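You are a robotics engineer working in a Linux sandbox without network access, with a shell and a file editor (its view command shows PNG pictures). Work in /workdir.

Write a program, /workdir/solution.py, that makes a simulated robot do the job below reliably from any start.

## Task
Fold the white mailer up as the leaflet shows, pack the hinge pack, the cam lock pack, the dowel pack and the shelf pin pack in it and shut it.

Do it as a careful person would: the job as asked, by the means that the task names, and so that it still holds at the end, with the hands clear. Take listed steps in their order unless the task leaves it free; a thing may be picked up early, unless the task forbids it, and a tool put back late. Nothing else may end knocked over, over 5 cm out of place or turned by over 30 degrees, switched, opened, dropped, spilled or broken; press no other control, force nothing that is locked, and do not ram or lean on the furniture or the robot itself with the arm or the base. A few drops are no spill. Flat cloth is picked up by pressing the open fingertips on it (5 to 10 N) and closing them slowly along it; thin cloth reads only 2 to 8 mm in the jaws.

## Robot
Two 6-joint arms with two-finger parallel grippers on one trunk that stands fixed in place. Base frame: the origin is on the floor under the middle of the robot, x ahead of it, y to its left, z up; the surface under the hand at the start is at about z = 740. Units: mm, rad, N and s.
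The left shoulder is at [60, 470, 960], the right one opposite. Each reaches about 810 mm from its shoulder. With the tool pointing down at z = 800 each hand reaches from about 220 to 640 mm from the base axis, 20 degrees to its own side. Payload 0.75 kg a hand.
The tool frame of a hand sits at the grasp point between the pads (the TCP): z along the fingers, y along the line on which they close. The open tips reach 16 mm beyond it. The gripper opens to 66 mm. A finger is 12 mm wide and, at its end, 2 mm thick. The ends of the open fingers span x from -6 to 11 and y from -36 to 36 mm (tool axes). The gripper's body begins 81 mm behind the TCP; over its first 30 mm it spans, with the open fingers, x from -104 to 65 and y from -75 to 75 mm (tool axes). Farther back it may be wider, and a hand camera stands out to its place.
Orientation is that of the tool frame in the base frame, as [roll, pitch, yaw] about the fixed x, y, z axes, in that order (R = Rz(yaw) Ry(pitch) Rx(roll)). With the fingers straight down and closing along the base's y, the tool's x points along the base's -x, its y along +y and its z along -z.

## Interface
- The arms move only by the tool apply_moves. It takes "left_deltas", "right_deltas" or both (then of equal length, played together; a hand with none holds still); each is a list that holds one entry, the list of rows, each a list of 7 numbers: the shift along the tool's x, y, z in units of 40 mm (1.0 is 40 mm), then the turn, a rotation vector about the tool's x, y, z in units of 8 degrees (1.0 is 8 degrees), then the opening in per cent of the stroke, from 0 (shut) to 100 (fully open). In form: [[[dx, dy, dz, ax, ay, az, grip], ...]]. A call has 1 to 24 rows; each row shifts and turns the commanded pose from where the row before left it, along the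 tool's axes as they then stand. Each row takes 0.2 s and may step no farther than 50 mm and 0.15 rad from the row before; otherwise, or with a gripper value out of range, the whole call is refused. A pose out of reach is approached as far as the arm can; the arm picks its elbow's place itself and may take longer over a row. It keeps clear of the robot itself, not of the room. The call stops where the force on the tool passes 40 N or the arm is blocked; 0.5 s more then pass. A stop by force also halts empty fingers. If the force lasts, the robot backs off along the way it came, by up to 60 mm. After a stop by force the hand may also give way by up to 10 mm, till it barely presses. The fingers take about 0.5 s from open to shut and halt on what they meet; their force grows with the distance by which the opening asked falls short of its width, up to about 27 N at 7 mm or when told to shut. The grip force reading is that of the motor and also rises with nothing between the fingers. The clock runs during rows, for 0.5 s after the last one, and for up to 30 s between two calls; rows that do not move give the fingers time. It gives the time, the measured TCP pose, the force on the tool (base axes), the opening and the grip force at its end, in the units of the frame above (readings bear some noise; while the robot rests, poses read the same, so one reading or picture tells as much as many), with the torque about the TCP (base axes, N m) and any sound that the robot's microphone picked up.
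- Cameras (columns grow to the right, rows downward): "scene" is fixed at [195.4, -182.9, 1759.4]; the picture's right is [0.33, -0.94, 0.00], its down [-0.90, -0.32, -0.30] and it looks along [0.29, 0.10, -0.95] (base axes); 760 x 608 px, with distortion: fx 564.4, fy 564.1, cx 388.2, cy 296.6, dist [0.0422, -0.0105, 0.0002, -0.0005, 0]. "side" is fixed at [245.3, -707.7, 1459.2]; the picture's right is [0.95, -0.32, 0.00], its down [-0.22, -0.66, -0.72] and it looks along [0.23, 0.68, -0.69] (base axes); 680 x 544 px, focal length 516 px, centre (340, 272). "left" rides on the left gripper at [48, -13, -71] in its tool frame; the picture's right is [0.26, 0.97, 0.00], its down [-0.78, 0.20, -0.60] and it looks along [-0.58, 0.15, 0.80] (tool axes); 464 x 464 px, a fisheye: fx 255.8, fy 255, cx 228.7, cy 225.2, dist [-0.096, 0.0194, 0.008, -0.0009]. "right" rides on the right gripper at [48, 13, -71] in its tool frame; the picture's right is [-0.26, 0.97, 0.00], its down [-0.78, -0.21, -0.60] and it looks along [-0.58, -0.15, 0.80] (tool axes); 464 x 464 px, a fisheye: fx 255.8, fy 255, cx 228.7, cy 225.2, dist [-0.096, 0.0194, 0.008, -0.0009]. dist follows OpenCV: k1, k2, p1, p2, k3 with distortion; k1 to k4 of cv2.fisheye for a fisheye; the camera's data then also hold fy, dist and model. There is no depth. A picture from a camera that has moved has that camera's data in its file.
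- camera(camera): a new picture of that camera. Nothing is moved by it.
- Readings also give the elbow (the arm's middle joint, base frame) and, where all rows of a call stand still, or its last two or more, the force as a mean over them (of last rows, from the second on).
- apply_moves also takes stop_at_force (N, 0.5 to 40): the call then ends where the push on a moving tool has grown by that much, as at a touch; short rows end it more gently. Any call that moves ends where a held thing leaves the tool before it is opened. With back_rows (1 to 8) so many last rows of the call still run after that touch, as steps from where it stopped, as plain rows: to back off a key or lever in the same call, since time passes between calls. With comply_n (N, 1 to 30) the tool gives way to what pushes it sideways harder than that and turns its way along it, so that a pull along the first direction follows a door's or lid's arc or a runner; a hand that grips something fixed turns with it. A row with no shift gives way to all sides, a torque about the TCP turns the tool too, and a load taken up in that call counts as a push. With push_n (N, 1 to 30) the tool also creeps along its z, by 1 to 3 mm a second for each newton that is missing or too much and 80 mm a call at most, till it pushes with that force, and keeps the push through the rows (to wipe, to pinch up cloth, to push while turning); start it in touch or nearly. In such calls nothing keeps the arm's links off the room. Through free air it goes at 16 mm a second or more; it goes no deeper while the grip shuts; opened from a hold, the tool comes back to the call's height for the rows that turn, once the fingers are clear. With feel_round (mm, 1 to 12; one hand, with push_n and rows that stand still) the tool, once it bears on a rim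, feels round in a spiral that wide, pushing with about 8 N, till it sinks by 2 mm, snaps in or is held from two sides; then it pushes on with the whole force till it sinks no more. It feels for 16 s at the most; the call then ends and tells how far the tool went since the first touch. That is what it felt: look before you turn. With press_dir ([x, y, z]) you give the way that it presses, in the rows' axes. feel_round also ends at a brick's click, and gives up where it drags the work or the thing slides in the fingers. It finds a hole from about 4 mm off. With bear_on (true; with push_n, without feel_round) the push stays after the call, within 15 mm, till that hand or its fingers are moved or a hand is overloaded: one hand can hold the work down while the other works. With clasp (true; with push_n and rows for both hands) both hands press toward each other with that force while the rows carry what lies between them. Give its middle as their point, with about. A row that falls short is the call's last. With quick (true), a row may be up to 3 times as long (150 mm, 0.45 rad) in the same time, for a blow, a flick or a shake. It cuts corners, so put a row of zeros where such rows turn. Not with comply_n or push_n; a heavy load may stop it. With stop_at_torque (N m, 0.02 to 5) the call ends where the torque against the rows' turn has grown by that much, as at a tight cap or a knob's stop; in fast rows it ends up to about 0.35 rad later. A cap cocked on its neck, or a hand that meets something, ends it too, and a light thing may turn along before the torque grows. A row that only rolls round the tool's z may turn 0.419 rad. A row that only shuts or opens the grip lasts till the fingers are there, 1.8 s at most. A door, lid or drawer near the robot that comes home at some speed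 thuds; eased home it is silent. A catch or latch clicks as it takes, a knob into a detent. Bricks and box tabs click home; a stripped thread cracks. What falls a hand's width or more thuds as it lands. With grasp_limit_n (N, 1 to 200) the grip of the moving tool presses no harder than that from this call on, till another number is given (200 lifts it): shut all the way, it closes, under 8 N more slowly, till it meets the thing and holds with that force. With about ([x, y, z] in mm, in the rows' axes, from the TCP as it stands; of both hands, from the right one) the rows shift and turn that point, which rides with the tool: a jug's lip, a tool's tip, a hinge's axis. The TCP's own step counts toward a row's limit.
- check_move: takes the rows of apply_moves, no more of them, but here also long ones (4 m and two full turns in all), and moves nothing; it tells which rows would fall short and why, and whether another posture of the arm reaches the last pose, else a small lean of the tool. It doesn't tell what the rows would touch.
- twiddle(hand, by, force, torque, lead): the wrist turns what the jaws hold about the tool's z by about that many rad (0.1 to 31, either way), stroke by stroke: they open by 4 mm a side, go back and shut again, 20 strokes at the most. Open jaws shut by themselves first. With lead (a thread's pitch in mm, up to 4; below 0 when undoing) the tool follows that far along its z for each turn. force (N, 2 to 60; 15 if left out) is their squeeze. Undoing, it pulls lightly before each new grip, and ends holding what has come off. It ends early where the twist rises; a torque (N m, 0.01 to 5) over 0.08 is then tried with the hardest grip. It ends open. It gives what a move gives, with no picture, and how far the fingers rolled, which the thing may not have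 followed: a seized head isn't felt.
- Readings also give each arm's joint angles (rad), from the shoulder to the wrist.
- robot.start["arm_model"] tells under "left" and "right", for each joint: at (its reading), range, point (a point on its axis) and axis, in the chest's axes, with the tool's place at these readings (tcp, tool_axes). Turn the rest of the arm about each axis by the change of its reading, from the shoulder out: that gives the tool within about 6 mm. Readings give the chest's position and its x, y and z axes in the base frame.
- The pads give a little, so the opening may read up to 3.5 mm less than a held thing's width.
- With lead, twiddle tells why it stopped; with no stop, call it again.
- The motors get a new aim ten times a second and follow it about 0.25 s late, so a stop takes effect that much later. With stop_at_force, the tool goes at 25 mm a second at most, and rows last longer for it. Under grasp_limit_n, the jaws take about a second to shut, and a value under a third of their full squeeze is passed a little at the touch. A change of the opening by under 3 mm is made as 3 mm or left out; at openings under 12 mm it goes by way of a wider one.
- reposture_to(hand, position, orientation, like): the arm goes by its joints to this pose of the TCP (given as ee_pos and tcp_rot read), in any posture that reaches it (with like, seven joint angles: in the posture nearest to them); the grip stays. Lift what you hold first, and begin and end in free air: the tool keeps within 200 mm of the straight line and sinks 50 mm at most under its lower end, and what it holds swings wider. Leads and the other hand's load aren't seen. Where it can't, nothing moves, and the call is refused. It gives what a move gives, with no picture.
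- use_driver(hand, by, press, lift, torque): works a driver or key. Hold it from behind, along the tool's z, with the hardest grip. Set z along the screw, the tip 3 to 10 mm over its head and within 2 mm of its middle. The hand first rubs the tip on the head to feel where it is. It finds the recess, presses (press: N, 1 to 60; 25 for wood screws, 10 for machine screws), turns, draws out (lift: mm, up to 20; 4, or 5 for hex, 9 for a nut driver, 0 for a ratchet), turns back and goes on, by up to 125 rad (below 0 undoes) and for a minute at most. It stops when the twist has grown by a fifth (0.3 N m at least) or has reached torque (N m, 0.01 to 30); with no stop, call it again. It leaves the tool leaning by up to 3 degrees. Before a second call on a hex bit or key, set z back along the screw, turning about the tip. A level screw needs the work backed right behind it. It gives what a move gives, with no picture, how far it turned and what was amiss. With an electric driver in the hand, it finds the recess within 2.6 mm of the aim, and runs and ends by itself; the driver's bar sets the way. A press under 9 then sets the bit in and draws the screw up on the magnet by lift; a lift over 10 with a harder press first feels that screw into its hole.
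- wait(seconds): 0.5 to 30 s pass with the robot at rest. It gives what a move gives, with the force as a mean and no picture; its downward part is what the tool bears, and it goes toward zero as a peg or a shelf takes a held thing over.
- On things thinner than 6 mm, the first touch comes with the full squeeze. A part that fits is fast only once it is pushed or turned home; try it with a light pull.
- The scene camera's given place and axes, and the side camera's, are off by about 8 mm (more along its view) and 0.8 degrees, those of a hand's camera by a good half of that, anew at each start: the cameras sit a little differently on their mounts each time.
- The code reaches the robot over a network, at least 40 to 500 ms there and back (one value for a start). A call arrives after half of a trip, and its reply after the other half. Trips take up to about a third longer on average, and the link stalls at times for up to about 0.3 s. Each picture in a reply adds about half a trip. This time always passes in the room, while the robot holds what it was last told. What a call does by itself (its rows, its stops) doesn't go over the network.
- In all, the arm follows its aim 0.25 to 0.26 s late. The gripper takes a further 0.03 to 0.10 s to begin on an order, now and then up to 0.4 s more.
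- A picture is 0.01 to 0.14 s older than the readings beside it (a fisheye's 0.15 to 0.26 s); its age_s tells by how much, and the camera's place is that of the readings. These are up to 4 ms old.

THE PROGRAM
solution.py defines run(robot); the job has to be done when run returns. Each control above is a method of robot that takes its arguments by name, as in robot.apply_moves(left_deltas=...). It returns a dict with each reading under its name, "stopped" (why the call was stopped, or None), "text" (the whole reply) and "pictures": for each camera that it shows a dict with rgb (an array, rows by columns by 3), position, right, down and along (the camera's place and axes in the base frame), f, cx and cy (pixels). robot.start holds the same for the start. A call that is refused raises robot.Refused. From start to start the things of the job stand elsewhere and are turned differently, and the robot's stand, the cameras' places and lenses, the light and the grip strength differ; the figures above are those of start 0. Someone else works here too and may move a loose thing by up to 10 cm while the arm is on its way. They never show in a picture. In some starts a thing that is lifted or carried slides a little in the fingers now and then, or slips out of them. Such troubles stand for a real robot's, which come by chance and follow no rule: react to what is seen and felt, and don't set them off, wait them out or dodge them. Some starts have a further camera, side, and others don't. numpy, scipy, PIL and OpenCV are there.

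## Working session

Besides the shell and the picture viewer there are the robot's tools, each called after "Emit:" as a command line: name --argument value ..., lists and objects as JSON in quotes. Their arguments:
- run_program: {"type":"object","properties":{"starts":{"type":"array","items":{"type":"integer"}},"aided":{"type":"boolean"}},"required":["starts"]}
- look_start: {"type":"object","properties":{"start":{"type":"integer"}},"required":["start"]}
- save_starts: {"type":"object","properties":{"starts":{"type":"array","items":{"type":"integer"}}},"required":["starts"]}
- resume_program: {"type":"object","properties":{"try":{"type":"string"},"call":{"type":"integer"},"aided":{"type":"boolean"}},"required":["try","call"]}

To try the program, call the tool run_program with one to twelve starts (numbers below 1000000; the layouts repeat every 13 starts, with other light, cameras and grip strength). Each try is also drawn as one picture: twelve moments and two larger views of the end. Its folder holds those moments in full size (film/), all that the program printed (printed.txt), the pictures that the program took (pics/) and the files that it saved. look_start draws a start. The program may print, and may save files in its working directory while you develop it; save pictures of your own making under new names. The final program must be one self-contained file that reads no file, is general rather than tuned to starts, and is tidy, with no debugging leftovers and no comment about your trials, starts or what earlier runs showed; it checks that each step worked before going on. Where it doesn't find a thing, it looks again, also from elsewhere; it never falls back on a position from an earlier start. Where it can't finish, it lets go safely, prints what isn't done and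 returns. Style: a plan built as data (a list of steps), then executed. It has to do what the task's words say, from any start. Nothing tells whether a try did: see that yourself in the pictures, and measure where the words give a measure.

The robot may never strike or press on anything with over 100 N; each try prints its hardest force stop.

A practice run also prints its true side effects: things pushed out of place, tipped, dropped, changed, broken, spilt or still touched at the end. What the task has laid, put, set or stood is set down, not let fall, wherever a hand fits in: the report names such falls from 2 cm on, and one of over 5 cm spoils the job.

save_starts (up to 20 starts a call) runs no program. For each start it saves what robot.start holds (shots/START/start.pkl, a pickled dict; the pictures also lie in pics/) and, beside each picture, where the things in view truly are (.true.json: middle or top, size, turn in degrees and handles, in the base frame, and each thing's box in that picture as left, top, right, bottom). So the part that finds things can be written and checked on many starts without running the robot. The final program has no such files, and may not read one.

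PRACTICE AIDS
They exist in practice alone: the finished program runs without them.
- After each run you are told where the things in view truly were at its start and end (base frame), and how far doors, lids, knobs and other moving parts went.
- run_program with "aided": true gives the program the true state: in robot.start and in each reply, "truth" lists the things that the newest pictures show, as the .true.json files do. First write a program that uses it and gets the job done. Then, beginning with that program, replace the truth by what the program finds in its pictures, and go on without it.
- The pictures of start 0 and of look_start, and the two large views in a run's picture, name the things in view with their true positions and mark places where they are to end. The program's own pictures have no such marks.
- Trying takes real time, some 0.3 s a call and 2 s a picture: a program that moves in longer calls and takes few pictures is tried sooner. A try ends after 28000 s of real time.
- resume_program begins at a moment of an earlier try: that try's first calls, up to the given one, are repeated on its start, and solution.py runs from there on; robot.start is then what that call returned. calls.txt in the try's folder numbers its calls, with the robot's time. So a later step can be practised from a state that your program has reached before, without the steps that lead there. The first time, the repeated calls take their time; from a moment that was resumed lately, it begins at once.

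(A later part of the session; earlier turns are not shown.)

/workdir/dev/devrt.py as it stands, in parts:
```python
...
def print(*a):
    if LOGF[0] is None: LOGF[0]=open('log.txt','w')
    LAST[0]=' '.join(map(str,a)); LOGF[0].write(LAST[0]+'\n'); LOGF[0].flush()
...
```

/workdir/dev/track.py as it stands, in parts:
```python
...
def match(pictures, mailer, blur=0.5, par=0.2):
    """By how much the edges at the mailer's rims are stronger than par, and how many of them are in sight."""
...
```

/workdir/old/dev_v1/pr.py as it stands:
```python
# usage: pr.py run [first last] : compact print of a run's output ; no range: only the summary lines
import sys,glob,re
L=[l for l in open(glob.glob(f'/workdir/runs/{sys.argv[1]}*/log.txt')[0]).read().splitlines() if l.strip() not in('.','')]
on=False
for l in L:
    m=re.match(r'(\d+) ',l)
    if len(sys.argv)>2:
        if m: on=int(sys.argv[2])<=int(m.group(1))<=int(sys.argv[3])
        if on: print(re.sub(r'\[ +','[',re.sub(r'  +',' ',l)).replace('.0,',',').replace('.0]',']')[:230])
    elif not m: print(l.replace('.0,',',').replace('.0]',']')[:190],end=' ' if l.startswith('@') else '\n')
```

```bash
cd /workdir; python3 dev/pr.py 069_start8 -l @13 100 | cut -c1-170 | grep -v "pinch the front\|bear down\|off the front" | head -70
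```

```text
== 069_start8
301 behind the wing | l [-119 78 131] e[-1 1 3] F[-3 -5 2] o0 M[374 3 741] -90 t0 lid=8
303 bend the wing | l [-67 68 132] e[-17 23 6] F[-8 -2 2] o0 M[379 -4 741] -94 t0 lw=53 lid=16
305 ease off | l [-251 -27 151] e[-1 3 1] F[1 4 -2] o0 M[366 5 741] -85 t0 lid=10
 see 311 c0.55 M(359 5 -85) off(-7 0 -0.3) lid=17 lw=29/28
315 behind the wing | l [-127 54 129] e[-2 1 3] F[-3 -3 2] o0 M[364 4 741] -86 t0 lw=28
317 bend the wing | l [-49 46 129] e[-1 4 4] F[-4 -4 2] o0 M[364 4 741] -86 t0 lw=162 lid=2
319 ease off | l [-251 -27 153] e[-1 3 3] F[1 4 0] o0 M[364 4 741] -86 t0 lid=6
 see 325 c0.54 M(356 3 -86) off(-8 -1 0.4) lid=12 lw=97/96
@14 fold the left wing: call 325, 894 s, attempts 2
330 pinch the flap | r [52 56 184] e[-2 5 -3] F[3 -5 1] o2 M[361 4 741] -85 t0 lw=96 lid=4 flap=2
332 bend the flap | r [53 41 168] e[-1 5 1] F[5 -4 6] o2 M[361 4 741] -85 t0 lw=96 lid=8 flap=93
334 ease off | r [54 43 175] e[0 4 -4] F[1 1 -4] o24 M[361 4 741] -85 t0 lw=96 lid=7 flap=53
335 off the flap | r [248 -27 148] e[-2 3 -2] F[0 4 -2] o24 M[361 4 741] -85 t0 lw=96 lid=7
 see 341 c0.49 M(354 3 -85) off(-7 -1 0.3) lid=13 flap=53
@15 fold the tuck flap: call 341, 951 s, attempts 1
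345 behind the wing | r [117 80 126] e[-1 2 -2] F[2 -4 1] o0 M[359 4 741] -84 t0 lw=96
347 bend the wing | r [52 54 123] e[2 8 -4] F[3 -4 3] o0 M[358 4 741] -84 t0 rw=167 flap=52
349 ease off | r [248 -23 149] e[-2 7 -1] F[1 1 -2] o0 M[358 4 741] -84 t0 lw=96 lid=5
 see 355 c0.51 M(351 3 -84) off(-7 -1 -0.3) lid=11 rw=101/99
@16 fold the right wing: call 355, 1003 s, attempts 1
356 beside the wall | l [-95 -12 79] e[0 3 2] F[-2 -2 1] o0 M[358 4 741] -84 t0 lw=96 lid=5 rw=99 flap=52
357 pin the wall | l [-94 -12 74] e[0 3 3] F[-3 -1 2] o0 M[358 4 741] -84 t0 lw=96 lid=5 rw=99 flap=52
358 pin the wall | l [-94 -12 69] e[0 3 2] F[0 0 2] o0 M[358 4 741] -84 t0 lw=96 lid=5 rw=99 flap=52
359 pin the wall | l [-97 -15 63] e[-2 0 0] F[1 1 7] o0 M[358 4 741] -84 t0 lw=96 lid=5 rw=99 flap=52
360 pin the wall | l [-97 -15 62] e[-2 0 -1] F[-2 1 18] o0 M[358 4 741] -84 t0 lw=96 lid=5 rw=99 flap=52
361 over the flap | r [-28 35 200] e[0 3 11] F[-1 1 2] o42 M[358 4 741] -84 t0 lw=96 lid=5 rw=99 flap=54
362 steer the flap in | r [-29 16 159] e[-1 1 -5] F[-5 4 3] o42 M[358 4 741] -84 t0 lw=96 lid=16 rw=99 flap=88
363 steer the flap in | r [-29 1 146] e[-1 0 -3] F[-6 4 4] o43 M[358 4 741] -84 t0 lw=96 lid=25 rw=99 flap=88
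364 steer the flap in | r [-29 -11 132] e[-1 -1 0] F[-5 3 5] o43 M[358 4 741] -84 t0 lw=96 lid=36 rw=99 flap=86
365 steer the flap in | r [-28 -14 116] e[0 1 1] F[-3 -1 5] o43 M[358 4 741] -84 t0 lw=96 lid=45 rw=99 flap=94
366 steer the flap in | r [-28 -16 106] e[0 1 1] F[-4 0 6] o43 M[358 4 741] -84 t0 lw=96 lid=53 rw=99 flap=98
367 steer the flap in | r [-27 -21 94] e[1 -3 -3] F[-6 -1 5] o43 M[358 4 741] -84 t0 lw=96 lid=62 rw=99 flap=95
368 steer the flap in | r [-28 -24 86] e[0 -3 -4] F[-4 -2 4] o44 M[358 4 741] -84 t0 lw=96 lid=69 rw=99 flap=92
369 steer the flap in | r [-28 -26 81] e[0 -2 -3] F[-4 -3 2] o43 M[359 4 741] -84 t0 lw=96 lid=73 rw=99 flap=89
 [370] ['stopped in row 5 (right hand): the held thing left the tool; the commanded pose is now the measured one']
371 steer the flap in | r [-27 -29 79] e[1 -1 0] F[-7 0 0] o42 M[359 4 741] -84 t0 lw=96 lid=75 rw=99 flap=86
372 bring the lid down | r [-23 -40 68] e[5 -5 -8] F[4 -2 2] o55 M[359 4 741] -84 t0 lw=96 lid=78 rw=99 flap=60
373 bring the lid down | r [-25 -45 67] e[3 -4 -8] F[4 -2 2] o66 M[359 4 741] -84 t0 lw=96 lid=79 rw=99 flap=56
374 bring the lid down | r [-27 -47 68] e[1 -4 -5] F[5 -3 2] o66 M[359 4 741] -84 t0 lw=96 lid=80 rw=99 flap=55
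375 bring the lid down | r [-28 -47 67] e[0 -2 -3] F[5 -4 3] o65 M[359 4 741] -84 t0 lw=96 lid=83 rw=99 flap=55
376 off the lid | r [253 -30 147] e[3 0 -3] F[-2 4 -1] o66 M[359 4 741] -84 t0 lw=96 lid=49 rw=99 flap=55
377 let go | l [-250 -29 151] e[0 1 1] F[1 3 -2] o0 M[359 4 741] -84 t0 lw=96 rw=99
 see 381 c0.44 M(351 4 -84) off(-8 0 0.2) lid=54 flap=58
384 beside the wall | l [-97 -17 76] e[-2 -2 -1] F[-3 -2 2] o0 M[359 4 741] -84 t0 lw=96 lid=49 rw=99 flap=55
385 pin the wall | l [-96 -16 70] e[-1 -1 -1] F[-4 -1 2] o0 M[359 4 741] -84 t0 lw=96 lid=49 rw=99 flap=55
386 pin the wall | l [-95 -16 67] e[0 -1 0] F[-3 -2 2] o0 M[359 4 741] -84 t0 lw=96 lid=49 rw=99 flap=55
387 pin the wall | l [-95 -17 61] e[-1 -2 -2] F[-3 -1 7] o0 M[359 4 741] -84 t0 lw=96 lid=49 rw=99 flap=55
388 pin the wall | l [-94 -16 62] e[1 -1 -1] F[-2 -1 18] o0 M[359 4 741] -84 t0 lw=96 lid=49 rw=99 flap=55
389 over the flap | r [-30 -43 121] e[-2 -3 -1] F[1 0 2] o42 M[359 4 741] -84 t0 lw=96 lid=55 rw=99 flap=55
390 steer the flap in | r [-29 -23 95] e[-1 -5 -2] F[6 -9 4] o43 M[359 4 741] -84 t0 lw=96 lid=65 rw=99 flap=84
391 steer the flap in | r [-29 -23 83] e[-1 -2 -7] F[-6 -3 3] o44 M[359 4 741] -84 t0 lw=96 lid=73 rw=99 flap=87
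392 steer the flap in | r [-29 -26 81] e[-1 -2 -3] F[-6 -2 0] o43 M[359 4 741] -84 t0 lw=96 lid=76 rw=99 flap=84
393 steer the flap in | r [-28 -29 78] e[0 -1 -1] F[-8 0 0] o42 M[360 4 741] -84 t0 lw=96 lid=78 rw=99 flap=82
394 bring the lid down | r [-25 -39 69] e[3 -5 -7] F[2 0 1] o55 M[360 4 741] -84 t0 lw=96 lid=78 rw=99 flap=61
395 bring the lid down | r [-26 -48 67] e[2 -7 -8] F[4 -2 2] o66 M[360 4 741] -84 t0 lw=96 lid=79 rw=99 flap=55
396 bring the lid down | r [-28 -48 68] e[0 -4 -5] F[4 -3 3] o66 M[360 4 741] -84 t0 lw=96 lid=81 rw=99 flap=55
397 bring the lid down | r [-27 -48 67] e[1 -3 -3] F[4 -4 3] o66 M[360 4 741] -84 t0 lw=96 lid=82 rw=99 flap=55
398 off the lid | r [248 -30 150] e[-2 0 0] F[-1 4 -1] o66 M[360 4 741] -84 t0 lw=96 lid=50 rw=99 flap=55
399 let go | l [-250 -29 152] e[0 1 2] F[2 4 -1] o0 M[360 4 741] -84 t0 lw=96 rw=99
 see 403 c0.45 M(352 4 -84) off(-8 0 0.3) lid=55 flap=58
404 beside the wall | l [-96 -16 76] e[-1 -1 -1] F[-2 -2 2] o0 M[360 4 741] -84 t0 lw=96 lid=50 rw=99 flap=55
405 pin the wall | l [-95 -15 71] e[-1 0 0] F[-5 -2 2] o0 M[360 4 741] -84 t0 lw=96 lid=50 rw=99 flap=55
406 pin the wall | l [-94 -16 67] e[0 -1 -1] F[-3 -1 1] o0 M[360 4 741] -84 t0 lw=96 lid=50 rw=99 flap=55
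407 pin the wall | l [-94 -16 62] e[0 -1 -1] F[-2 0 6] o0 M[360 4 741] -84 t0 lw=96 lid=50 rw=99 flap=55
408 pin the wall | l [-94 -16 62] e[1 -1 -1] F[-2 -2 16] o0 M[360 4 741] -84 t0 lw=96 lid=50 rw=99 flap=55
409 over the flap | r [-27 -41 121] e[1 -1 0] F[-1 1 2] o42 M[360 4 741] -84 t0 lw=96 lid=54 rw=99 flap=55
410 steer the flap in | r [-29 -24 92] e[-1 -6 -5] F[5 -8 3] o43 M[360 4 741] -84 t0 lw=96 lid=68 rw=99 flap=84
411 steer the flap in | r [-28 -24 83] e[0 -3 -7] F[-7 -1 1] o43 M[360 4 741] -84 t0 lw=96 lid=74 rw=99 flap=87
412 steer the flap in | r [-28 -26 81] e[0 -2 -3] F[-5 -4 2] o43 M[360 4 741] -84 t0 lw=96 lid=76 rw=99 flap=85
```

```bash
cd /workdir; python3 dev/pr.py 069_start2 -l @16 42 | cut -c1-170; python3 dev/pr.py 069_start2 @8 22 | cut -c1-200 | tail -12
```

```text
== 069_start2
362 beside the wall | l [-95 -18 79] e[0 -3 2] F[-2 -2 2] o0 M[373 6 741] -89 t0 lw=92 lid=5 flap=52
363 pin the wall | l [-95 -17 73] e[0 -2 1] F[-2 -3 2] o0 M[373 6 741] -89 t0 lw=92 lid=5 flap=52
364 pin the wall | l [-94 -17 68] e[0 -2 0] F[-3 -2 2] o0 M[373 6 741] -89 t0 lw=92 lid=5 flap=52
365 pin the wall | l [-95 -16 61] e[-1 -1 -2] F[-2 -1 5] o0 M[373 6 741] -89 t0 lw=92 lid=5 flap=52
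366 pin the wall | l [-95 -16 61] e[-1 -1 -2] F[0 0 16] o0 M[373 6 741] -89 t0 lw=92 lid=5 flap=52
368 over the flap | r [-29 46 194] e[-1 -2 1] F[-8 7 2] o42 M[373 6 741] -89 t0 lw=92 lid=5 flap=52
369 steer the flap in | r [-28 32 178] e[0 2 2] F[-8 7 3] o42 M[373 6 741] -89 t0 lw=92 lid=11 flap=62
370 steer the flap in | r [-28 13 162] e[0 -2 -2] F[-7 6 4] o42 M[373 6 741] -89 t0 lw=92 lid=19 rw=97 flap=78
371 steer the flap in | r [-28 -3 143] e[0 -4 -5] F[-6 4 5] o42 M[373 6 741] -89 t0 lw=92 lid=29 rw=97 flap=88
372 steer the flap in | r [-28 -11 131] e[0 -1 -1] F[-4 3 5] o42 M[373 6 741] -89 t0 lw=92 lid=36 rw=97 flap=95
373 steer the flap in | r [-28 -13 116] e[0 2 0] F[-2 -1 6] o43 M[373 6 741] -89 t0 lw=92 lid=43 rw=97 flap=110
374 steer the flap in | r [-28 -17 100] e[0 0 -5] F[-6 0 3] o43 M[373 6 741] -89 t0 lw=92 lid=54 flap=116
375 steer the flap in | r [-27 -19 95] e[1 -1 -2] F[-6 -1 3] o43 M[373 6 741] -89 t0 lw=92 lid=58 flap=116
376 steer the flap in | r [-27 -21 88] e[1 -1 -3] F[-8 0 1] o43 M[373 6 741] -89 t0 lw=92 lid=63 flap=118
377 steer the flap in | r [-26 -23 82] e[2 1 -2] F[-7 0 0] o43 M[373 6 741] -89 t0 lw=92 lid=66 flap=118
378 steer the flap in | r [-27 -26 78] e[1 1 -1] F[-7 2 0] o43 M[373 6 741] -89 t0 lw=92 lid=69 flap=114
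379 bring the lid down | r [-24 -35 70] e[4 -1 -6] F[0 3 4] o54 M[373 6 741] -89 t0 lw=92 lid=73 flap=102
380 bring the lid down | r [-24 -48 65] e[4 -7 -10] F[5 -1 2] o66 M[373 6 741] -89 t0 lw=92 lid=79 flap=98
381 bring the lid down | r [-28 -52 69] e[0 -9 -4] F[6 -3 3] o66 M[373 6 741] -89 t0 lw=92 lid=80 flap=98
382 bring the lid down | r [-29 -49 68] e[-1 -4 -2] F[4 -4 3] o66 M[373 6 741] -89 t0 lw=92 lid=82 flap=97
383 off the lid | r [251 -28 150] e[1 2 0] F[-1 3 -2] o66 M[373 6 741] -89 t0 lw=92 lid=82 flap=96
384 let go | l [-250 -31 153] e[0 -1 3] F[0 5 0] o0 M[373 6 741] -89 t0 lw=92 ri=96 rw=97 rt=84
 see 388 c0.60 M(374 5 -89) off(1 -1 0.4) lid=82/82 flap=92
@17 tuck the lid in: call 388, 1166 s, attempts 1
389 over the lid | r [21 -37 81] e[1 0 -1] F[0 0 2] o0 M[373 6 741] -89 t0 lw=92 lid=82 ri=96 rw=97 rt=84 flap=96
390 press the lid home | r [22 -37 72] e[2 -1 -3] F[0 -1 3] o0 M[373 6 741] -89 t0 lw=92 lid=83 ri=96 rw=97 rt=84 flap=96
391 press the lid home | r [22 -38 65] e[2 -1 -2] F[-1 1 4] o0 M[373 6 741] -89 t0 lw=92 lid=86 ri=96 rw=97 rt=84 flap=93
392 press the lid home | r [22 -38 59] e[2 -1 -3] F[2 0 4] o0 M[373 6 741] -89 t0 lw=92 lid=90 ri=96 rw=97 rt=84 flap=89
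393 press the lid home | r [22 -39 58] e[2 -1 -3] F[4 -2 1] o0 M[373 6 741] -89 t0 lw=92 lid=91 ri=96 rw=97 rt=84 flap=89
395 off the lid | r [251 -29 150] e[1 1 0] F[-2 5 -1] o0 M[373 6 741] -89 t0 lw=92 lid=91 ri=96 rw=97 rt=84
 see 400 c0.58 M(374 5 -89) off(1 -1 0.4) lid=87/91 flap=89
401 over the lid | r [18 -41 72] e[-2 -3 -1] F[0 0 1] o0 M[373 6 741] -89 t0 lw=92 lid=91 ri=96 rw=97 rt=84 flap=89
402 press the lid home | r [21 -41 69] e[1 -5 -6] F[5 -5 0] o0 M[373 6 741] -89 t0 lw=92 lid=91 ri=96 rw=97 rt=84 flap=89
403 press the lid home | r [21 -40 61] e[1 -3 -6] F[1 -1 1] o0 M[373 6 741] -89 t0 lw=92 lid=91 ri=96 rw=97 rt=84 flap=89
404 press the lid home | r [20 -39 60] e[0 -1 -2] F[-1 0 2] o0 M[373 6 741] -89 t0 lw=92 lid=91 ri=96 rw=97 rt=84 flap=89
405 press the lid home | r [21 -39 60] e[1 -2 -1] F[0 -1 2] o0 M[373 6 741] -89 t0 lw=92 lid=91 ri=96 rw=97 rt=84 flap=89
407 off the lid | r [248 -32 151] e[-2 -2 1] F[-2 5 -1] o0 M[373 6 741] -89 t0 lw=92 lid=91 ri=96 rw=97 rt=84
 see 412 c0.59 M(374 5 -89) off(1 -1 0.4) lid=90/91 flap=91
@18 press the lid shut: call 412, 1239 s, attempts 2
233 down the inner wall | r [76 -8 12] e[-3 0 -1] F[3 -2 2] o40 M[370 3 741] -89 t0 back=88 front=90 li=91 lid=8 rbe=89 rfe=89 ri=49 ro=89 rt=98
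234 squeeze | r [92 -10 14] e[-4 -2 1] F[-5 3 -1] o8 M[367 3 742] -89 t0 back=88 front=90 lid=8 rbe=90 rfe=90 ri=109 ro=90 rt=71
 [235] ['heard: click, click']
235 stroke | r [94 -11 3] e[-1 -3 -1] F[0 -1 14] o9 M[367 0 741] -89 t0 back=89 front=90 lid=8 rbe=90 rfe=90 ri=97 ro=90 rt=83
236 open | r [91 -7 6] e[-2 1 0] F[4 -2 1] o22 M[369 4 741] -90 t0 back=89 front=90 lid=9 rbe=90 rfe=90 ri=96 ro=90 rt=83
237 off the wall | r [88 -23 87] e[-1 1 1] F[0 0 -2] o36 M[369 4 741] -90 t0 back=89 front=90 lid=9 rbe=90 rfe=90 ri=96 ro=90 rt=83
239 over the wall | r [94 -12 89] e[1 0 -1] F[-4 3 -1] o0 M[369 4 741] -90 t0 back=89 front=90 lid=9 rbe=90 rfe=90 ri=96 ro=90 rt=83
240 press the wall home | r [96 -14 69] e[3 -2 -4] F[0 0 2] o0 M[369 4 741] -90 t0 back=89 front=90 lid=9 rbe=90 rfe=90 ri=96 ro=90 rt=83
241 press the wall home | r [97 -15 61] e[4 -3 -3] F[5 -2 4] o0 M[369 5 741] -90 t0 back=89 front=90 lid=9 rbe=90 rfe=90 ri=96 ro=90 rt=83
242 press the wall home | r [96 -15 61] e[2 -3 -1] F[4 -4 16] o0 M[369 5 741] -89 t0 back=89 front=90 lid=9 rbe=90 rfe=90 ri=96 ro=90 rt=83
243 press the wall home | r [95 -14 61] e[2 -2 -1] F[6 -2 26] o0 M[369 5 741] -89 t0 back=89 front=90 lid=9 rbe=90 rfe=90 ri=96 ro=90 rt=83
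244 away | r [251 -28 149] e[1 2 -1] F[-2 4 0] o0 M[370 6 741] -89 t0 lbe=90 lfe=90 li=91 lo=90 lt=88 rfe=90 ro=90 rt=83
```

```bash
cd /workdir; python3 dev/pr.py 069_start8 | grep "  *see\|@" | cut -c1-130; for s in 0 4 6 10 2 14; do echo == $s; grep "see " runs/069_start$s/log.txt | sed -E 's/.*off\(([^)]*)\).*/(\1)/' | tr '\n' ' '; echo; done
```

```text
 see 23 c0.53 M(308 80 -127) off(-3 1 0.3) 
 see 39 c0.54 M(310 79 -127) off(-1 0 0.5) 
@0 find the mailer: call 39, 58 s, attempts 1
@1 find the packs: call 41, 59 s, attempts 1 h:(430 450 -54 s0.95)T[431 451 751] c:(457 340 -66 s1.16)T[458 341 749] d:(368 -222 8
 see 61 c0.50 M(310 79 -127) off(-1 0 0.5) 
@2 make room: call 61, 94 s, attempts 1 h:(430 450 -54 s0.96)T[431 451 751] c:(457 340 -66 s1.16)T[458 341 749] d:(418 -340 83 s1.
 see 68 c0.56 M(345 15 -107) off(-0 0 -0.1) 
 see 76 c0.48 M(346 13 -107) off(-1 -0 0.4) lfe=15/14
 see 86 c0.56 M(349 9 -106) off(-0 0 0.3) front=47 lfe=18/19
@3 raise the front wall: call 86, 150 s, attempts 1
 see 106 c0.59 M(348 9 -105) off(-0 1 -0.2) front=84 lfe=-19/-19
@4 set the front wall upright: call 106, 214 s, attempts 1
 see 133 c0.65 M(350 12 -104) off(-1 0 0.2) back=82 lid=11
@5 raise the back wall: call 133, 309 s, attempts 1
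 see 143 c0.61 M(372 1 -90) off(-0 1 0.4) lid=11
 see 161 c0.58 M(372 -1 -90) off(-0 0 0.4) front=78 back=76 lid=10 lfe=80/80 lbe=77
@6 turn the left ears in: call 161, 397 s, attempts 1
 see 179 c0.62 M(373 -2 -90) off(-1 0 0.4) front=79 back=77 lid=9 rfe=84/84 rbe=79
@7 turn the right ears in: call 179, 463 s, attempts 1
 see 211 c0.54 M(373 -2 -89) off(-0 1 -0.2) front=88 back=88 lid=9 lfe=88/90 lbe=101 lo=90/90 lt=79/90! li=89
@8 roll the left side wall: call 211, 557 s, attempts 1
 see 241 c0.58 M(370 4 -89) off(-8 -0 -0.3) front=97 back=83 lid=15 rfe=91/90 rbe=83 ro=90/90 rt=86/88 ri=92/91
@9 roll the right side wall: call 241, 645 s, attempts 1
 see 255 c0.57 M(370 4 -89) off(-8 -0 -0.3) lid=15
@10 pack the hinge pack: call 255, 687 s, attempts 1 h:IN(-27 3 90 l3 s0.76)T[373 31 754] c:(457 340 -66 s1.16)T[458 341 749] d:(4
 see 269 c0.55 M(370 4 -89) off(-8 0 -0.3) lid=15
@11 pack the cam lock pack: call 269, 724 s, attempts 1 h:IN(-27 3 90 l3 s0.76)T[373 33 754] c:IN(30 4 90 l3 s0.73)T[374 -26 752] 
 see 283 c0.52 M(370 4 -89) off(-8 -0 -0.3) lid=15
@12 pack the dowel pack: call 283, 759 s, attempts 1 h:IN(-27 3 90 l3 s0.76)T[373 33 754] c:IN(30 4 90 l3 s0.73)T[374 -26 752] d:I
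 see 297 c0.58 M(370 4 -89) off(-8 0 -0.3) lid=15
@13 pack the shelf pin pack: call 297, 793 s, attempts 1 h:IN(-27 3 90 l3 s0.76)T[373 33 754] c:IN(30 4 90 l3 s0.73)T[374 -26 752]
 see 311 c0.55 M(359 5 -85) off(-7 -0 -0.3) lid=17 lw=29/28
 see 325 c0.54 M(356 3 -86) off(-8 -1 0.4) lid=12 lw=97/96
@14 fold the left wing: call 325, 894 s, attempts 2
 see 341 c0.49 M(354 3 -85) off(-7 -1 0.3) lid=13 flap=53
@15 fold the tuck flap: call 341, 951 s, attempts 1
 see 355 c0.51 M(351 3 -84) off(-7 -1 -0.3) lid=11 rw=101/99
@16 fold the right wing: call 355, 1003 s, attempts 1
 see 381 c0.44 M(351 4 -84) off(-8 -0 0.2) lid=54 flap=58
 see 403 c0.45 M(352 4 -84) off(-8 -0 0.3) lid=55 flap=58
 see 423 c0.48 M(353 4 -83) off(-7 -0 0.5) lid=55 flap=57
 see 443 c0.45 M(353 4 -83) off(-8 -0 -0.1) lid=55 flap=58
== 0
(-1 -2 -0.6) (-0 -1 -0.6) (-0 -1 -0.6) (0 -1 -0.3) (0 -1 -0.4) (1 -0 -0.3) (-0 -1 -0.1) (1 -1 0.1) (0 -1 -0.2) (-0 -1 -0.2) (-1 -1 -0.1) (-1 -1 -0.0) (0 -0 0.3) (1 -1 0.2) (1 -1 0.2) (0 -0 0.2) (1 -0 0.2) (1 -0 0.2) (1 -2 -0.4) (1 -2 -0.1) (-0 -1 0.4) (-0 -2 -0.4) (-0 -2 -0.2) 
== 4
(-0 2 -0.3) (-1 1 -0.3) (-1 1 -0.3) (-1 1 -0.4) (-1 1 -0.3) (-1 0 -0.7) (-1 0 -0.1) (-2 1 -0.0) (-1 0 0.2) (-2 1 0.2) (-2 0 0.2) (-1 1 0.2) (-1 1 -0.3) (-1 0 -0.4) (-1 0 -0.4) (-1 1 -0.4) (-1 1 -0.4) (-1 -0 -0.2) (-1 -0 0.4) (-1 -0 -0.4) (-0 -0 -0.5) (-0 -0 -0.4) 
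== 6
(5 -0 -0.1) (2 -2 -0.4) (2 -2 -0.4) (2 -2 -0.3) (1 -2 0.1) (2 -1 0.3) (1 -2 0.4) (1 -1 0.2) (1 -1 0.3) (1 -2 0.3) (2 -2 0.3) (1 -2 0.2) (1 -1 0.4) (1 -2 0.4) (1 -2 0.3) (1 -2 0.3) (1 -1 0.3) (1 -2 0.4) (-4 -2 0.4) (-4 -3 -0.3) (-7 -2 0.0) (-7 -2 0.2) 
== 10
(2 3 -0.1) (0 1 -0.3) (0 1 -0.3) (1 1 0.3) (1 2 -0.1) (1 2 -0.1) (1 2 -0.2) (1 2 -0.5) (1 2 -0.5) (0 2 -0.5) (0 2 -0.5) (1 2 0.5) (0 1 -0.4) (1 1 0.1) (1 2 0.1) (1 2 0.0) (1 2 0.1) (2 2 0.1) (1 1 -0.4) (1 1 0.1) (1 2 0.1) (1 1 0.0) (1 1 0.2) 
== 2
(0 0 0.3) (0 -0 0.3) (0 -0 0.3) (1 -0 -0.5) (0 0 -0.5) (1 -0 -0.4) (1 0 0.2) (1 1 0.3) (0 0 0.2) (0 0 0.2) (0 -0 0.2) (1 0 -0.4) (1 -1 -0.5) (0 -1 -0.5) (0 -1 -0.5) (1 -1 -0.4) (1 -1 -0.4) (1 -1 -0.0) (1 -1 0.2) (1 -0 0.1) (1 -1 0.4) (1 -1 0.4) (1 -1 0.4) 
== 14
(-0 -4 -0.6) (-1 -3 -0.6) (-1 -3 -0.6) (-1 -4 0.1) (-1 -3 -0.1) (-1 -3 -0.2) (-0 -3 -0.0) (-1 -3 -0.0) (-1 -3 -0.5) (-0 -4 -0.4) (-1 -4 -0.4) (-1 -3 -0.2) (-1 -4 -0.2) (-1 -3 -0.3) (-1 -3 -0.3) (-1 -3 -0.3) (-1 -3 -0.3) (-1 -3 -0.3) (-0 -4 -0.0) (-1 -4 0.2) (-0 -4 0.3) (-1 -4 -0.6) (-2 -3 -0.4) 
```

```bash
cd /workdir; cat dev/track.py dev/calib.py
```

```text
# ---------------------------------------------------------------- following the mailer as it is folded
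PANEL_NAMES = list(PANELS)
RIM_STEP = 6.0
LEAST_CLARITY = 0.36
FOLD_RANGES = {'front': (0, 110), 'back': (0, 100), 'lid': (-14, 94), 'flap': (0, 124), 'ear': (-40, 110), 'wing': (-8, 128),
               'outer': (0, 92), 'top': (0, 92), 'inner': (0, 92)}


def panel_map():
    """The blank drawn at two pixels a millimetre: the number of the panel at each, or -1."""
    image = np.full((1200, 1200), -1, np.int16)
    for number, (*_, corners) in enumerate(PANELS.values()):
        cv2.fillPoly(image, [np.rint(np.array(corners) * 2 + 600).astype(np.int32)], number)
    return image


PANEL_MAP = panel_map()


def panel_at(points):
    return PANEL_MAP[tuple(np.clip(points[..., k] * 2 + 600.5, 0, 1199).astype(int) for k in (1, 0))]


def panel_rims():
    """Points round each panel, on both faces and on the fluted cut edge between them:
    place, outward direction, the panel, and the panel that hinges there or -1."""
    rims = []
    lines = [corners + corners[:1] for *_, corners in PANELS.values()] + [slot[::-s] * (s, 1) for slot in SLOTS for s in (1, -1)]
    for number, line in enumerate(lines):
        number *= number < len(PANELS)
        for a, b in zip(np.array(line[:-1], float), np.array(line[1:], float)):
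            count = int(np.linalg.norm(b - a) / RIM_STEP + 0.2)
            for u in (np.arange(count) + 0.5) / count:
                point, outward = np.append(a + u * (b - a), 0), np.cross(np.append(unit(b - a), 0), UP)
                parent, child = sorted((number, panel_at(point + outward)))
                hinge = child if parent >= 0 and PANEL_NAMES[parent] == PANELS[PANEL_NAMES[child]][0] else -1
                rims += [(point + face * CARD / 2 * UP, outward, number, hinge) for face in (1, -1, 0)
                         if face or hinge < 0 and abs(outward[1]) > 0.6]
    return [np.array(column) for column in zip(*rims)]


RIM, RIM_OUT, RIM_PANEL, RIM_HINGE = panel_rims()
FLUTED = RIM[:, 2] == 0


def rims_of(mailer):
    """The rim points in the room with their tangents, and the panels' frames."""
    p, R = (np.array(part) for part in zip(*mailer.frames().values()))
    turn = R[RIM_PANEL]
    return p[RIM_PANEL] + np.einsum('nij,nj->ni', turn, RIM), np.einsum('nij,nj->ni', turn, np.cross(UP, RIM_OUT)), p, R


class Edges:
    """The edges in a picture, each by how clearly it stands out from those beside it."""

    def __init__(self, view):
        self.view = view
        log = np.log(cv2.GaussianBlur(view.rgb.astype(np.float32), (0, 0), 0.8) + 30)
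        gx, gy = (cv2.Sobel(log, cv2.CV_32F, *order) / 8 for order in ((1, 0), (0, 1)))
        tensor = np.stack([gx * gx, 2 * gx * gy, gy * gy], -1).mean(2)
        tensor /= cv2.dilate(tensor[..., 0] + tensor[..., 2], np.ones((5, 5)))[..., None] + 0.018 ** 2
        grain = cv2.cornerMinEigenVal(np.log(cv2.GaussianBlur(view.rgb[..., 0].astype(np.float32), (0, 0), 0.6) + 30), 3)
        flutes = np.clip(np.sqrt(np.abs(grain)) / 0.07 - 0.25, 0, 1.3)
        images = np.dstack([tensor, 3 * (flutes - cv2.GaussianBlur(flutes, (0, 0), 4))])
        self.images = {blur: cv2.GaussianBlur(images, (0, 0), blur) * max(blur, 1) for blur in (0.5, 1.5)}

    def strength(self, uv, normals, fluted, blur=0.5):
        """A rim shows as a change across it, cut flutes as a row of dashes."""
        x, y, (xx, xy, yy, flutes) = normals[..., 0], normals[..., 1], np.moveaxis(pixels_at(self.images[blur], uv), -1, 0)
        across = xx * x * x + xy * x * y + yy * y * y
        return np.where(fluted, flutes, across - 0.5 * (xx + yy - across))

    def project(self, points, tangents):
        """Pixels, normals and pixels a millimetre (one at the most) of points on lines."""
        uv = self.view.project(points)
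        along = self.view.project(points + tangents) - uv
        length = np.linalg.norm(along, axis=1) + 1e-9
        return uv, along[:, ::-1] * (1, -1) / length[:, None], np.minimum(length, 1.0)

    def in_sight(self, mailer, rims):
        """Which rim points the camera sees, their pixels, the normals there, and how much each counts."""
        points, tangents, p, R = rims
        eye = np.einsum('kij,ki->kj', R, self.view.p - p)
        sight = eye[RIM_PANEL] - RIM
        facing, thickness = sight[:, 2] * RIM[:, 2] > 0, np.sum(sight * RIM_OUT, 1) * CARD * self.view.focal[0] / np.sum(sight ** 2, 1)
        bent = np.abs(list(mailer.folds.values()))[RIM_HINGE] > 25
        seen = np.flatnonzero(np.where(RIM_HINGE < 0, facing | (thickness > 0.8), facing & bent))
        inner = points[seen] - 2 * np.einsum('nij,nj->ni', R[RIM_PANEL[seen]], RIM_OUT[seen])
        local, numbers = (inner - p[:, None]) @ R, np.arange(len(p))[:, None]
        share = local[..., 2] / (local[..., 2] - eye[:, 2:])
        crossing = panel_at(local + share[..., None] * (eye[:, None] - local))
        seen = seen[~np.any((share > 0) & (share < 1) & (crossing == numbers) & (RIM_PANEL[seen] != numbers), 0)]
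        seen = seen[pixels_at(self.view.clear, self.view.project(points[seen])) > 0.99]
        uv, normals, weights = self.project(points[seen], tangents[seen])
        for kind in (FLUTED[seen], ~FLUTED[seen]):
            crowd = np.exp(-cdist(uv[kind], uv[kind], 'sqeuclidean').astype(np.float32).clip(0, 200) / 12) @ weights[kind]
            weights[kind] /= np.maximum(crowd, 1)
        return seen, uv, normals, weights


def match(pictures, mailer, blur=0.5, par=0.2):
    """By how much the edges at the mailer's rims are stronger than par, and how many of them are in sight."""
    rims, total, count = rims_of(mailer), 0.0, 1e-9
    for edges in pictures:
        seen, uv, normals, weights = edges.in_sight(mailer, rims)
        total, count = total + weights @ (edges.strength(uv, normals, FLUTED[seen], blur) - par), count + weights.sum()
    return total, count


def search_pose(pictures, mailer, doubtful, reach, degrees):
    """Tries the mailer at all places and turns within reach. Gives the best three that lie well apart."""
    rims, middle, turns = rims_of(mailer), mailer.at((0, 0, 0)), np.radians(np.arange(-degrees, degrees + 1, 2.0))
    sure = np.all(rims[0] == rims_of(mailer.folded(dict.fromkeys(doubtful, 200.0)))[0], 1)
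    shifts = np.stack(np.meshgrid(*[np.arange(-reach, reach + 1, 3.0)] * 2, [0.0]), -1).reshape(-1, 1, 3)
    scores, found = np.zeros((len(turns), len(shifts))), []
    for edges in pictures:
        seen, _, _, weights = edges.in_sight(mailer, rims)
        seen, weights = seen[sure[seen]][::2], weights[sure[seen]][::2]
        for score, turn in zip(scores, turns):
            points = middle + (rims[0][seen] - middle) @ rz(turn).T
            normals = edges.project(points, rims[1][seen] @ rz(turn).T)[1]
            score += edges.strength(edges.view.project(points + shifts), normals, FLUTED[seen], 1.5) @ weights
    for _ in range(3):
        turn, shift = np.unravel_index(np.argmax(scores), scores.shape)
        found.append(Mailer(*(middle + shifts[shift, 0])[:2], mailer.yaw + turns[turn], mailer.folds))
        scores[:, np.linalg.norm(shifts - shifts[shift], axis=2)[:, 0] < 7] = -np.inf
    return found


def refine(pictures, mailer, expected, spreads, widths):
    """Draws the rims onto the nearby edges by moving the mailer and those folds that have a spread (degrees)."""
    names, offsets = list(spreads), np.arange(-9, 9.1, 0.5)
    leash = np.r_[1e-4, 1e-4, 1e-4, [spreads[name] ** -2.0 for name in names], [4.0] * 3 * len(pictures)]
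    size = 3 + len(names)

    def moved(x):
        return Mailer(mailer.x + x[0], mailer.y + x[1], mailer.yaw + np.radians(x[2]), mailer.folds).folded(
            {name: mailer.folds[name] + change for name, change in zip(names, x[3:])})

    for width in widths:
        rims, slopes, profiles = rims_of(mailer), [], []
        changes = np.array([rims_of(moved(0.1 * x))[0] for x in np.eye(size)])
        for k, edges in enumerate(pictures):
            seen, uv, normals, weights = edges.in_sight(mailer, rims)
            view, slope = edges.view, np.zeros((len(leash), len(seen)))
            slope[:size] = np.sum((view.project(changes[:, seen]) - uv) * normals, -1) / 0.1
            for axis in range(3 * view.fisheye):
                turned = view.p, rexp(np.radians(0.1) * np.eye(3)[axis]) @ view.R
                slope[size + 3 * k + axis] = np.sum((view.project(rims[0][seen], turned) - uv) * normals, -1) / 0.1
            slopes.append(slope.T)
            profiles.append(weights[:, None] * np.maximum(edges.strength(
                uv[:, None] + offsets[:, None] * normals[:, None], normals[:, None], FLUTED[seen, None]), 0) ** 2)
        slopes, profiles, x = np.vstack(slopes), np.vstack(profiles), np.zeros(len(leash))
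        home = np.r_[0, 0, 0, [expected.folds[name] - mailer.folds[name] for name in names], [0] * 3 * len(pictures)]
        for _ in range(12):
            pulls = 0.1 * profiles * np.exp(-0.5 * ((offsets - (slopes @ x)[:, None]) / width) ** 2) / width ** 2
            x = np.linalg.solve(slopes.T * pulls.sum(1) @ slopes + np.diag(leash), slopes.T @ (pulls @ offsets) + leash * home)
        mailer = moved(x)
    return mailer


def follow_mailer(views, before, hopes, reach=21.0, degrees=8.0):
    """The mailer as the pictures show it, and how strong the edges at its rims are on average.
    hopes: for the folds that may have changed, the angles that they should have now."""
    pictures, expected = [Edges(view) for view in views], before.folded(hopes)
    spreads = {name: 30.0 if name in hopes else 3.0 for name, fold in expected.folds.items() if fold or name in hopes}

    def merit(mailer, blur=0.5):
        surprise = sum(min(abs(mailer.folds[name] - hope) / 15, 1) for name, hope in hopes.items())
        return match(pictures, mailer, blur)[0] - 3 * surprise

    def scan(mailer, blur):
        for name in sorted(hopes, key=PANEL_NAMES.index):
            low, high = FOLD_RANGES[name.split()[-1]]
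            tries = [mailer.folded({name: fold}) for fold in np.arange(low, high + 1, 2.0 if name in ('back', 'lid') else 4.0)]
            mailer = max([mailer] + tries, key=lambda shape: merit(shape, blur))
        return mailer

    places = search_pose(pictures[:1] if reach > 50 else pictures, expected, hopes, reach, degrees)
    starts = [expected, before, places[0].folded(before.folds)] + [scan(mailer, 1.5) for mailer in places]
    best = max((refine(pictures, mailer, expected, spreads, (2.0, 1.2)) for mailer in starts), key=merit)
    best = refine(pictures, scan(best, 0.5), expected, spreads, (1.2, 0.8))
    total, count = match(pictures, best, par=0.0)
    return best, total / count

# ---------------------------------------------------------------- calibrating on the flat blank
ARM_SPREAD = np.r_[0.02, 0.02, 0.02, 0.07, 0.07, 0.07, 6, 6, 3, 0.005, 0.005, 0.002, 4, 4, 4.5, 0.006, 0.006, 0.006]
CAMERA_SPREAD = np.r_[8, 8, 12, 0.012, 0.012, 0.012]


def whitener(information, floor):
    spread = 0.3 ** 2 * np.linalg.inv(information + np.diag(1e-6 / POSE_SCALE ** 2)) + np.diag(np.square(floor))
    return np.linalg.inv(np.linalg.cholesky(spread))


class Calibration:
    """Joins pictures of the blank and of the fingers into the errors of the arms and the cameras."""

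    def __init__(self, body, mailer):
        self.body, self.mailer = body, mailer
        self.sightings, self.mounts, self.given = [], [], {}

    def add_blank(self, camera, view, search):
        pose, information, count = camera_from_blank(view, self.mailer, search)
        if count < 90:
            return False
        if camera in self.body.arms:
            q, floor = self.body.arms[camera].reading, [0.3] * 3 + [0.0012] * 3
        else:
            q, floor = None, [0.1] * 3 + [0.0001] * 3
            self.given.setdefault(camera, (view.p, view.R))
        self.sightings.append((camera, q, self.mailer.frame(), pose, whitener(information, floor)))
        return True

    def add_fingers(self, hand, view):
        pose, information, count = camera_from_fingers(view, self.body.arms[hand].mount(), self.body.opening(hand))
        if count >= 30:
            self.mounts.append((hand, pose, whitener(information, [0.5] * 3 + [0.004] * 3)))

    def solve(self):
        arms, cameras = self.body.arms, list(self.given)

        def unpack(x):
            errors = {hand: x[3 + 18 * i:21 + 18 * i] * ARM_SPREAD for i, hand in enumerate(HANDS)}
            fixed = {c: nudged(self.given[c], x[39 + 6 * i:45 + 6 * i] * CAMERA_SPREAD) for i, c in enumerate(cameras)}
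            return Mailer(x[0], x[1], x[2] / 100), errors, fixed

        def misfit(x):
            mailer, errors, fixed = unpack(x)
            p, R = mailer.frame()
            parts = [x[3:]]
            for camera, q, (p0, R0), seen, weight in self.sightings:
                c, C = fixed[camera] if q is None else arms[camera].camera(q, errors[camera])
                parts.append(weight @ pose_gap((p0 + R0 @ R.T @ (c - p), R0 @ R.T @ C), seen))
            for hand, seen, weight in self.mounts:
                parts.append(weight @ pose_gap(arms[hand].mount(errors[hand]), seen))
            return np.concatenate(parts)

        x = np.r_[self.mailer.x, self.mailer.y, self.mailer.yaw * 100, np.zeros(36 + 6 * len(cameras))]
        x = least_squares(misfit, x).x
        fit = least_squares(misfit, x, loss='soft_l1', f_scale=2.0)
        self.mailer, errors, fixed = unpack(fit.x)
        self.body.fixed.update(fixed)
        for hand in HANDS:
            arms[hand].errors = errors[hand]


def survey_ways(arm, mailer):
    """Poses with very different wrist angles from which the hand camera sees the blank."""
    s, ways = SIDE[arm.hand], []
    middle = mailer.at((0, 50, 0))
    for turn, lean, tilt, distance in ((0.9, 0.35, 0.0, 250), (0.0, 0.15, 0.35, 200), (-0.3, 0.0, 0.2, 130), (0.8, 0.1, -0.4, 170),
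                                          (1.9, 0.15, 0.25, 160), (1.7, 0.55, -0.1, 130), (1.1, -0.2, 0.0, 120)):
        R = rz(s * turn) @ ry(-lean) @ rx(s * tilt) @ DOWN
        p = middle - R @ [-0.42, 0, 0.9] * distance
        p[0], p[2] = max(p[0], 260), max(p[2], 850)
        while arm.room(p, R) < 0.1 and np.linalg.norm(p - middle) < 400:
            p = p + 10 * unit(shoulder(arm.hand) + [200, 0, 0] - p)
        if arm.room(p, R) >= 0.1:
            ways.append(Way(p, R, 66.0, 40.0))
    return ways


def calibrate(job):
    """Finds the blank and takes it as a gauge for the arms and the cameras."""
    body = job.body
    body.fixed = dict.fromkeys(body.fixed)
    for hand, arm in body.arms.items():
        arm.errors = np.zeros(18)
        body.reposture(hand, parked(hand))
    mailer = next((mailer for mailer, share in map(find_blank, body.look_round()) if share > 0.4), None)
    if mailer is None:
        raise Mishap('the flat mailer was not found')
    body.move(**{hand: [parked(hand)] for hand in HANDS})
    calibration = Calibration(body, mailer)
    if not any(calibration.add_blank('scene', body.look('scene'), search) for search in (0, 2)):
        raise Mishap('the scene camera does not show the mailer')
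    calibration.solve()
    if 'side' in body.fixed:
        calibration.add_blank('side', body.look('side'), 0)
    for hand, arm in body.arms.items():
        views, sightings = [], 0
        for way in survey_ways(arm, calibration.mailer):
            body.move(**{hand: [way] * 3})
            arm.learn_softness()
            views.append(body.look(hand))
            if len(views) <= 2:
                calibration.add_fingers(hand, views[-1])
            sightings += calibration.add_blank(hand, views[-1], 6 if sightings else 12)
            calibration.solve()
        body.move(**{hand: [parked(hand)]})
        arm.clear = clear_of_hand(views)
        now, clarity = follow_mailer([body.look('scene')], calibration.mailer, {})
        if sightings < 4 or clarity < LEAST_CLARITY or not now.lies_at(calibration.mailer, 2.5, 1.0):
            raise Mishap('the mailer did not stay in place and in sight')
    job.mailer = calibration.mailer
```

```bash
cd /workdir; for s in 0 4 6 10 2 14 8 16; do echo == $s; grep -E "^[0-9]+ (squeeze|stroke|open|press the wall home|up the wall)|click" runs/069_start$s/log.txt | python3 -c "
import sys,re
out=[]
for l in sys.stdin:
    if 'click' in l and not l[0].isdigit(): out.append('CLICK%d'%l.count('click')); continue
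    m=re.match(r'\d+ (\w+).*\| (\w) \[ *(-?\d+) +(-?\d+) +(-?\d+)\].*F\[ *(-?\d+) +(-?\d+) +(-?\d+)\]',l); h=m.group(2)
    g=lambda k:(re.search(k+r'=(\d+)',l) or [0,'?'])[1]
    if m.group(1)=='squeeze': out.append('\n')
    out.append('%s%s x%s F%s %s/%s'%(h,m.group(1)[:2],m.group(3).lstrip('-'),m.group(8),g(h+'t'),g(h+'i')))
print(' | '.join(out))
"; done
```

```text
== 0

 | lsq x94 F-2 71/109 | CLICK2 | lst x94 F17 81/100 | lop x91 F2 81/98 | lpr x94 F3 81/98 | lpr x94 F2 81/98 | lpr x94 F15 83/96 | lpr x94 F23 88/92 | 
 | rsq x92 F-1 69/111 | CLICK2 | rst x94 F10 81/100 | rop x93 F2 81/98 | rpr x94 F2 81/98 | rpr x94 F1 81/98 | rpr x93 F13 85/95 | rpr x93 F23 88/92
== 4

 | lsq x90 F0 70/110 | CLICK2 | lst x93 F11 82/99 | lop x92 F1 82/97 | lpr x93 F2 82/97 | lpr x92 F2 82/97 | lpr x91 F13 82/97 | lpr x91 F23 90/90 | 
 | rsq x92 F-0 70/110 | CLICK2 | rst x92 F24 81/100 | rop x95 F1 81/98 | rpr x92 F1 81/98 | rpr x92 F2 81/98 | rpr x92 F14 86/94 | rpr x92 F22 91/89
== 6

 | lsq x92 F1 68/112 | CLICK2 | lst x94 F10 82/99 | lop x94 F2 81/98 | lpr x93 F1 81/98 | lpr x92 F2 81/98 | lpr x92 F13 84/96 | lpr x93 F23 90/91 | 
 | rsq x92 F-0 71/110 | CLICK2 | rst x94 F10 82/98 | rop x91 F1 83/97 | rpr x92 F2 83/97 | rpr x93 F2 83/97 | rpr x93 F13 83/96 | rpr x94 F21 90/90
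== 10

 | lsq x91 F0 70/110 | CLICK2 | lst x93 F12 82/98 | lop x91 F2 82/97 | lpr x92 F2 82/97 | lpr x93 F3 82/97 | lpr x92 F12 82/97 | lpr x93 F23 90/90 | 
 | rsq x93 F-1 72/108 | CLICK2 | rst x96 F11 82/99 | rop x98 F1 82/97 | rpr x95 F2 82/97 | rpr x95 F1 82/97 | rpr x95 F12 82/97 | rpr x96 F22 91/90
== 2

 | lsq x90 F0 68/112 | CLICK2 | lst x93 F10 82/99 | lop x92 F1 82/97 | lpr x90 F2 82/97 | lpr x92 F2 82/97 | lpr x91 F15 86/95 | lpr x91 F26 89/91 | 
 | rsq x92 F-1 71/109 | CLICK2 | rst x94 F14 83/97 | rop x91 F1 83/96 | rpr x96 F2 83/96 | rpr x97 F4 83/96 | rpr x96 F16 83/96 | rpr x95 F26 83/96
== 14

 | lsq x92 F1 70/110 | CLICK2 | lst x92 F24 81/99 | lop x92 F1 81/98 | lpr x90 F2 81/98 | lpr x92 F2 81/98 | lpr x91 F15 86/94 | lpr x91 F25 90/91 | 
 | rsq x91 F0 70/110 | rst x91 F24 75/106 | rop x94 F2 78/101 | rup x96 F0 79/102 | CLICK2 | rst x98 F12 84/97 | rop x94 F2 84/96 | rpr x98 F2 84/96 | rpr x98 F2 84/96 | rpr x98 F13 84/96 | rpr x98 F22 87/93
== 8

 | lsq x94 F-0 69/111 | CLICK2 | lst x95 F12 81/99 | lop x94 F1 81/98 | lpr x93 F2 81/98 | lpr x94 F2 81/98 | lpr x95 F13 83/96 | lpr x95 F21 89/91 | 
 | rsq x92 F-1 71/109 | CLICK2 | rst x93 F15 82/99 | rop x88 F1 82/97 | rpr x92 F2 82/97 | rpr x92 F2 82/97 | rpr x91 F15 83/96 | rpr x92 F24 88/91
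== 16

 | lsq x94 F-1 70/110 | CLICK2 | lst x97 F12 82/98 | lop x96 F0 82/97 | lpr x96 F2 82/97 | lpr x97 F1 82/97 | lpr x97 F14 86/93 | lpr x97 F24 90/90 | 
 | rsq x94 F-0 66/24 | rst x96 F16 54/36 | rop x93 F2 54/21 | rup x95 F-3 57/21 | rst x100 F16 57/34 | rop x93 F1 57/21 | CLICK1
```

```bash
cd /workdir; for f in $(grep -l "Trouble.*\(carry\|slipped\)" runs/*/log.txt); do echo == $f; grep -B6 -A0 "Trouble.*\(carry\|slipped\)" $f | sed -E 's/  +/ /g; s/ M\[.*//' | cut -c1-170; done; echo; ls runs | awk -F_ '{print $1}' | sort | uniq -c | tail -12; grep -c " carry " runs/06[4-9]*/log.txt | awk -F: '{s+=$2} END {print s" carries"}'
```

```text
== runs/066_start0/log.txt
@0 find the mailer: call 39, 67 s, attempts 1
@1 find the packs: call 41, 69 s, attempts 1 h:(682 162 13 s0.68)T[683 164 751] c:(479 328 -59 s1.00)T[479 331 749] d:(385 -405 -13 s0.74)T[ 385 -405 749] s:(566 -365 8 s
42 over the pack | l [-378 150 57] e[-0 -1 -5] F[-0 -3 2] o66
44 grip | l [-379 149 12] e[-1 -2 -7] F[ 0 11 -4] o44
 [45] ['stopped in row 4 (left hand): the held thing left the tool; the commanded pose is now the measured one']
45 carry | l [-392 126 36] e[0 0 0] F[ 1 -2 -0] o0
Trouble while trying to make room: carry: stopped in row 4 (left hand): the held thing left the tool; the commanded pose is now the measured one.
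== runs/067_start1/log.txt
 see 251 c0.50 M(364 2 -89) off(-4 -2 -0.1) front=90 back=89 lid=8 rfe=90/90 rbe=75 ro=89/90 rt=87/89 ri=91/90
@9 roll the right side wall: call 251, 705 s, attempts 1
252 over the pack | l [-436 -60 60] e[-1 -3 -2] F[1 1 1] o66
254 grip | l [-439 -61 19] e[-0 -1 0] F[ 2 3 -4] o44
 [255] ['stopped in row 21 (left hand): the held thing left the tool; the commanded pose is now the measured one']
255 carry | l [-352 -30 56] e[0 0 0] F[ 2 2 -2] o0
Trouble while trying to pack the hinge pack: carry: stopped in row 21 (left hand): the held thing left the tool; the commanded pose is now the measured one.
== runs/069_start14/log.txt
 see 266 c0.57 M(369 0 -90) off(-1 -3 -0.3) lid=8
@10 pack the hinge pack: call 266, 734 s, attempts 1 h:IN(-28 1 91 l3 s0.73)T[370 32 754] c:(461 339 86 s1.17)T[460 343 749] d:(430 -361 56 s1.19)T[ 433 -359 749] s:(538 
267 over the pack | l [-339 88 62] e[ 0 -2 -0] F[-1 1 1] o60
269 grip | l [-340 88 17] e[-0 -2 -2] F[ 1 5 -4] o39
 [271] ['stopped in row 21 (left hand): the held thing left the tool; the commanded pose is now the measured one']
271 carry | l [-221 -23 67] e[0 0 0] F[-0 0 -1] o0
Trouble while trying to pack the cam lock pack: carry: stopped in row 21 (left hand): the held thing left the tool; the commanded pose is now the measured one.

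      1 058
      1 059
      1 060
      1 061
      1 062
      1 063
      3 064
      1 065
      8 066
      8 067
      1 068
      8 069
182 carries
```

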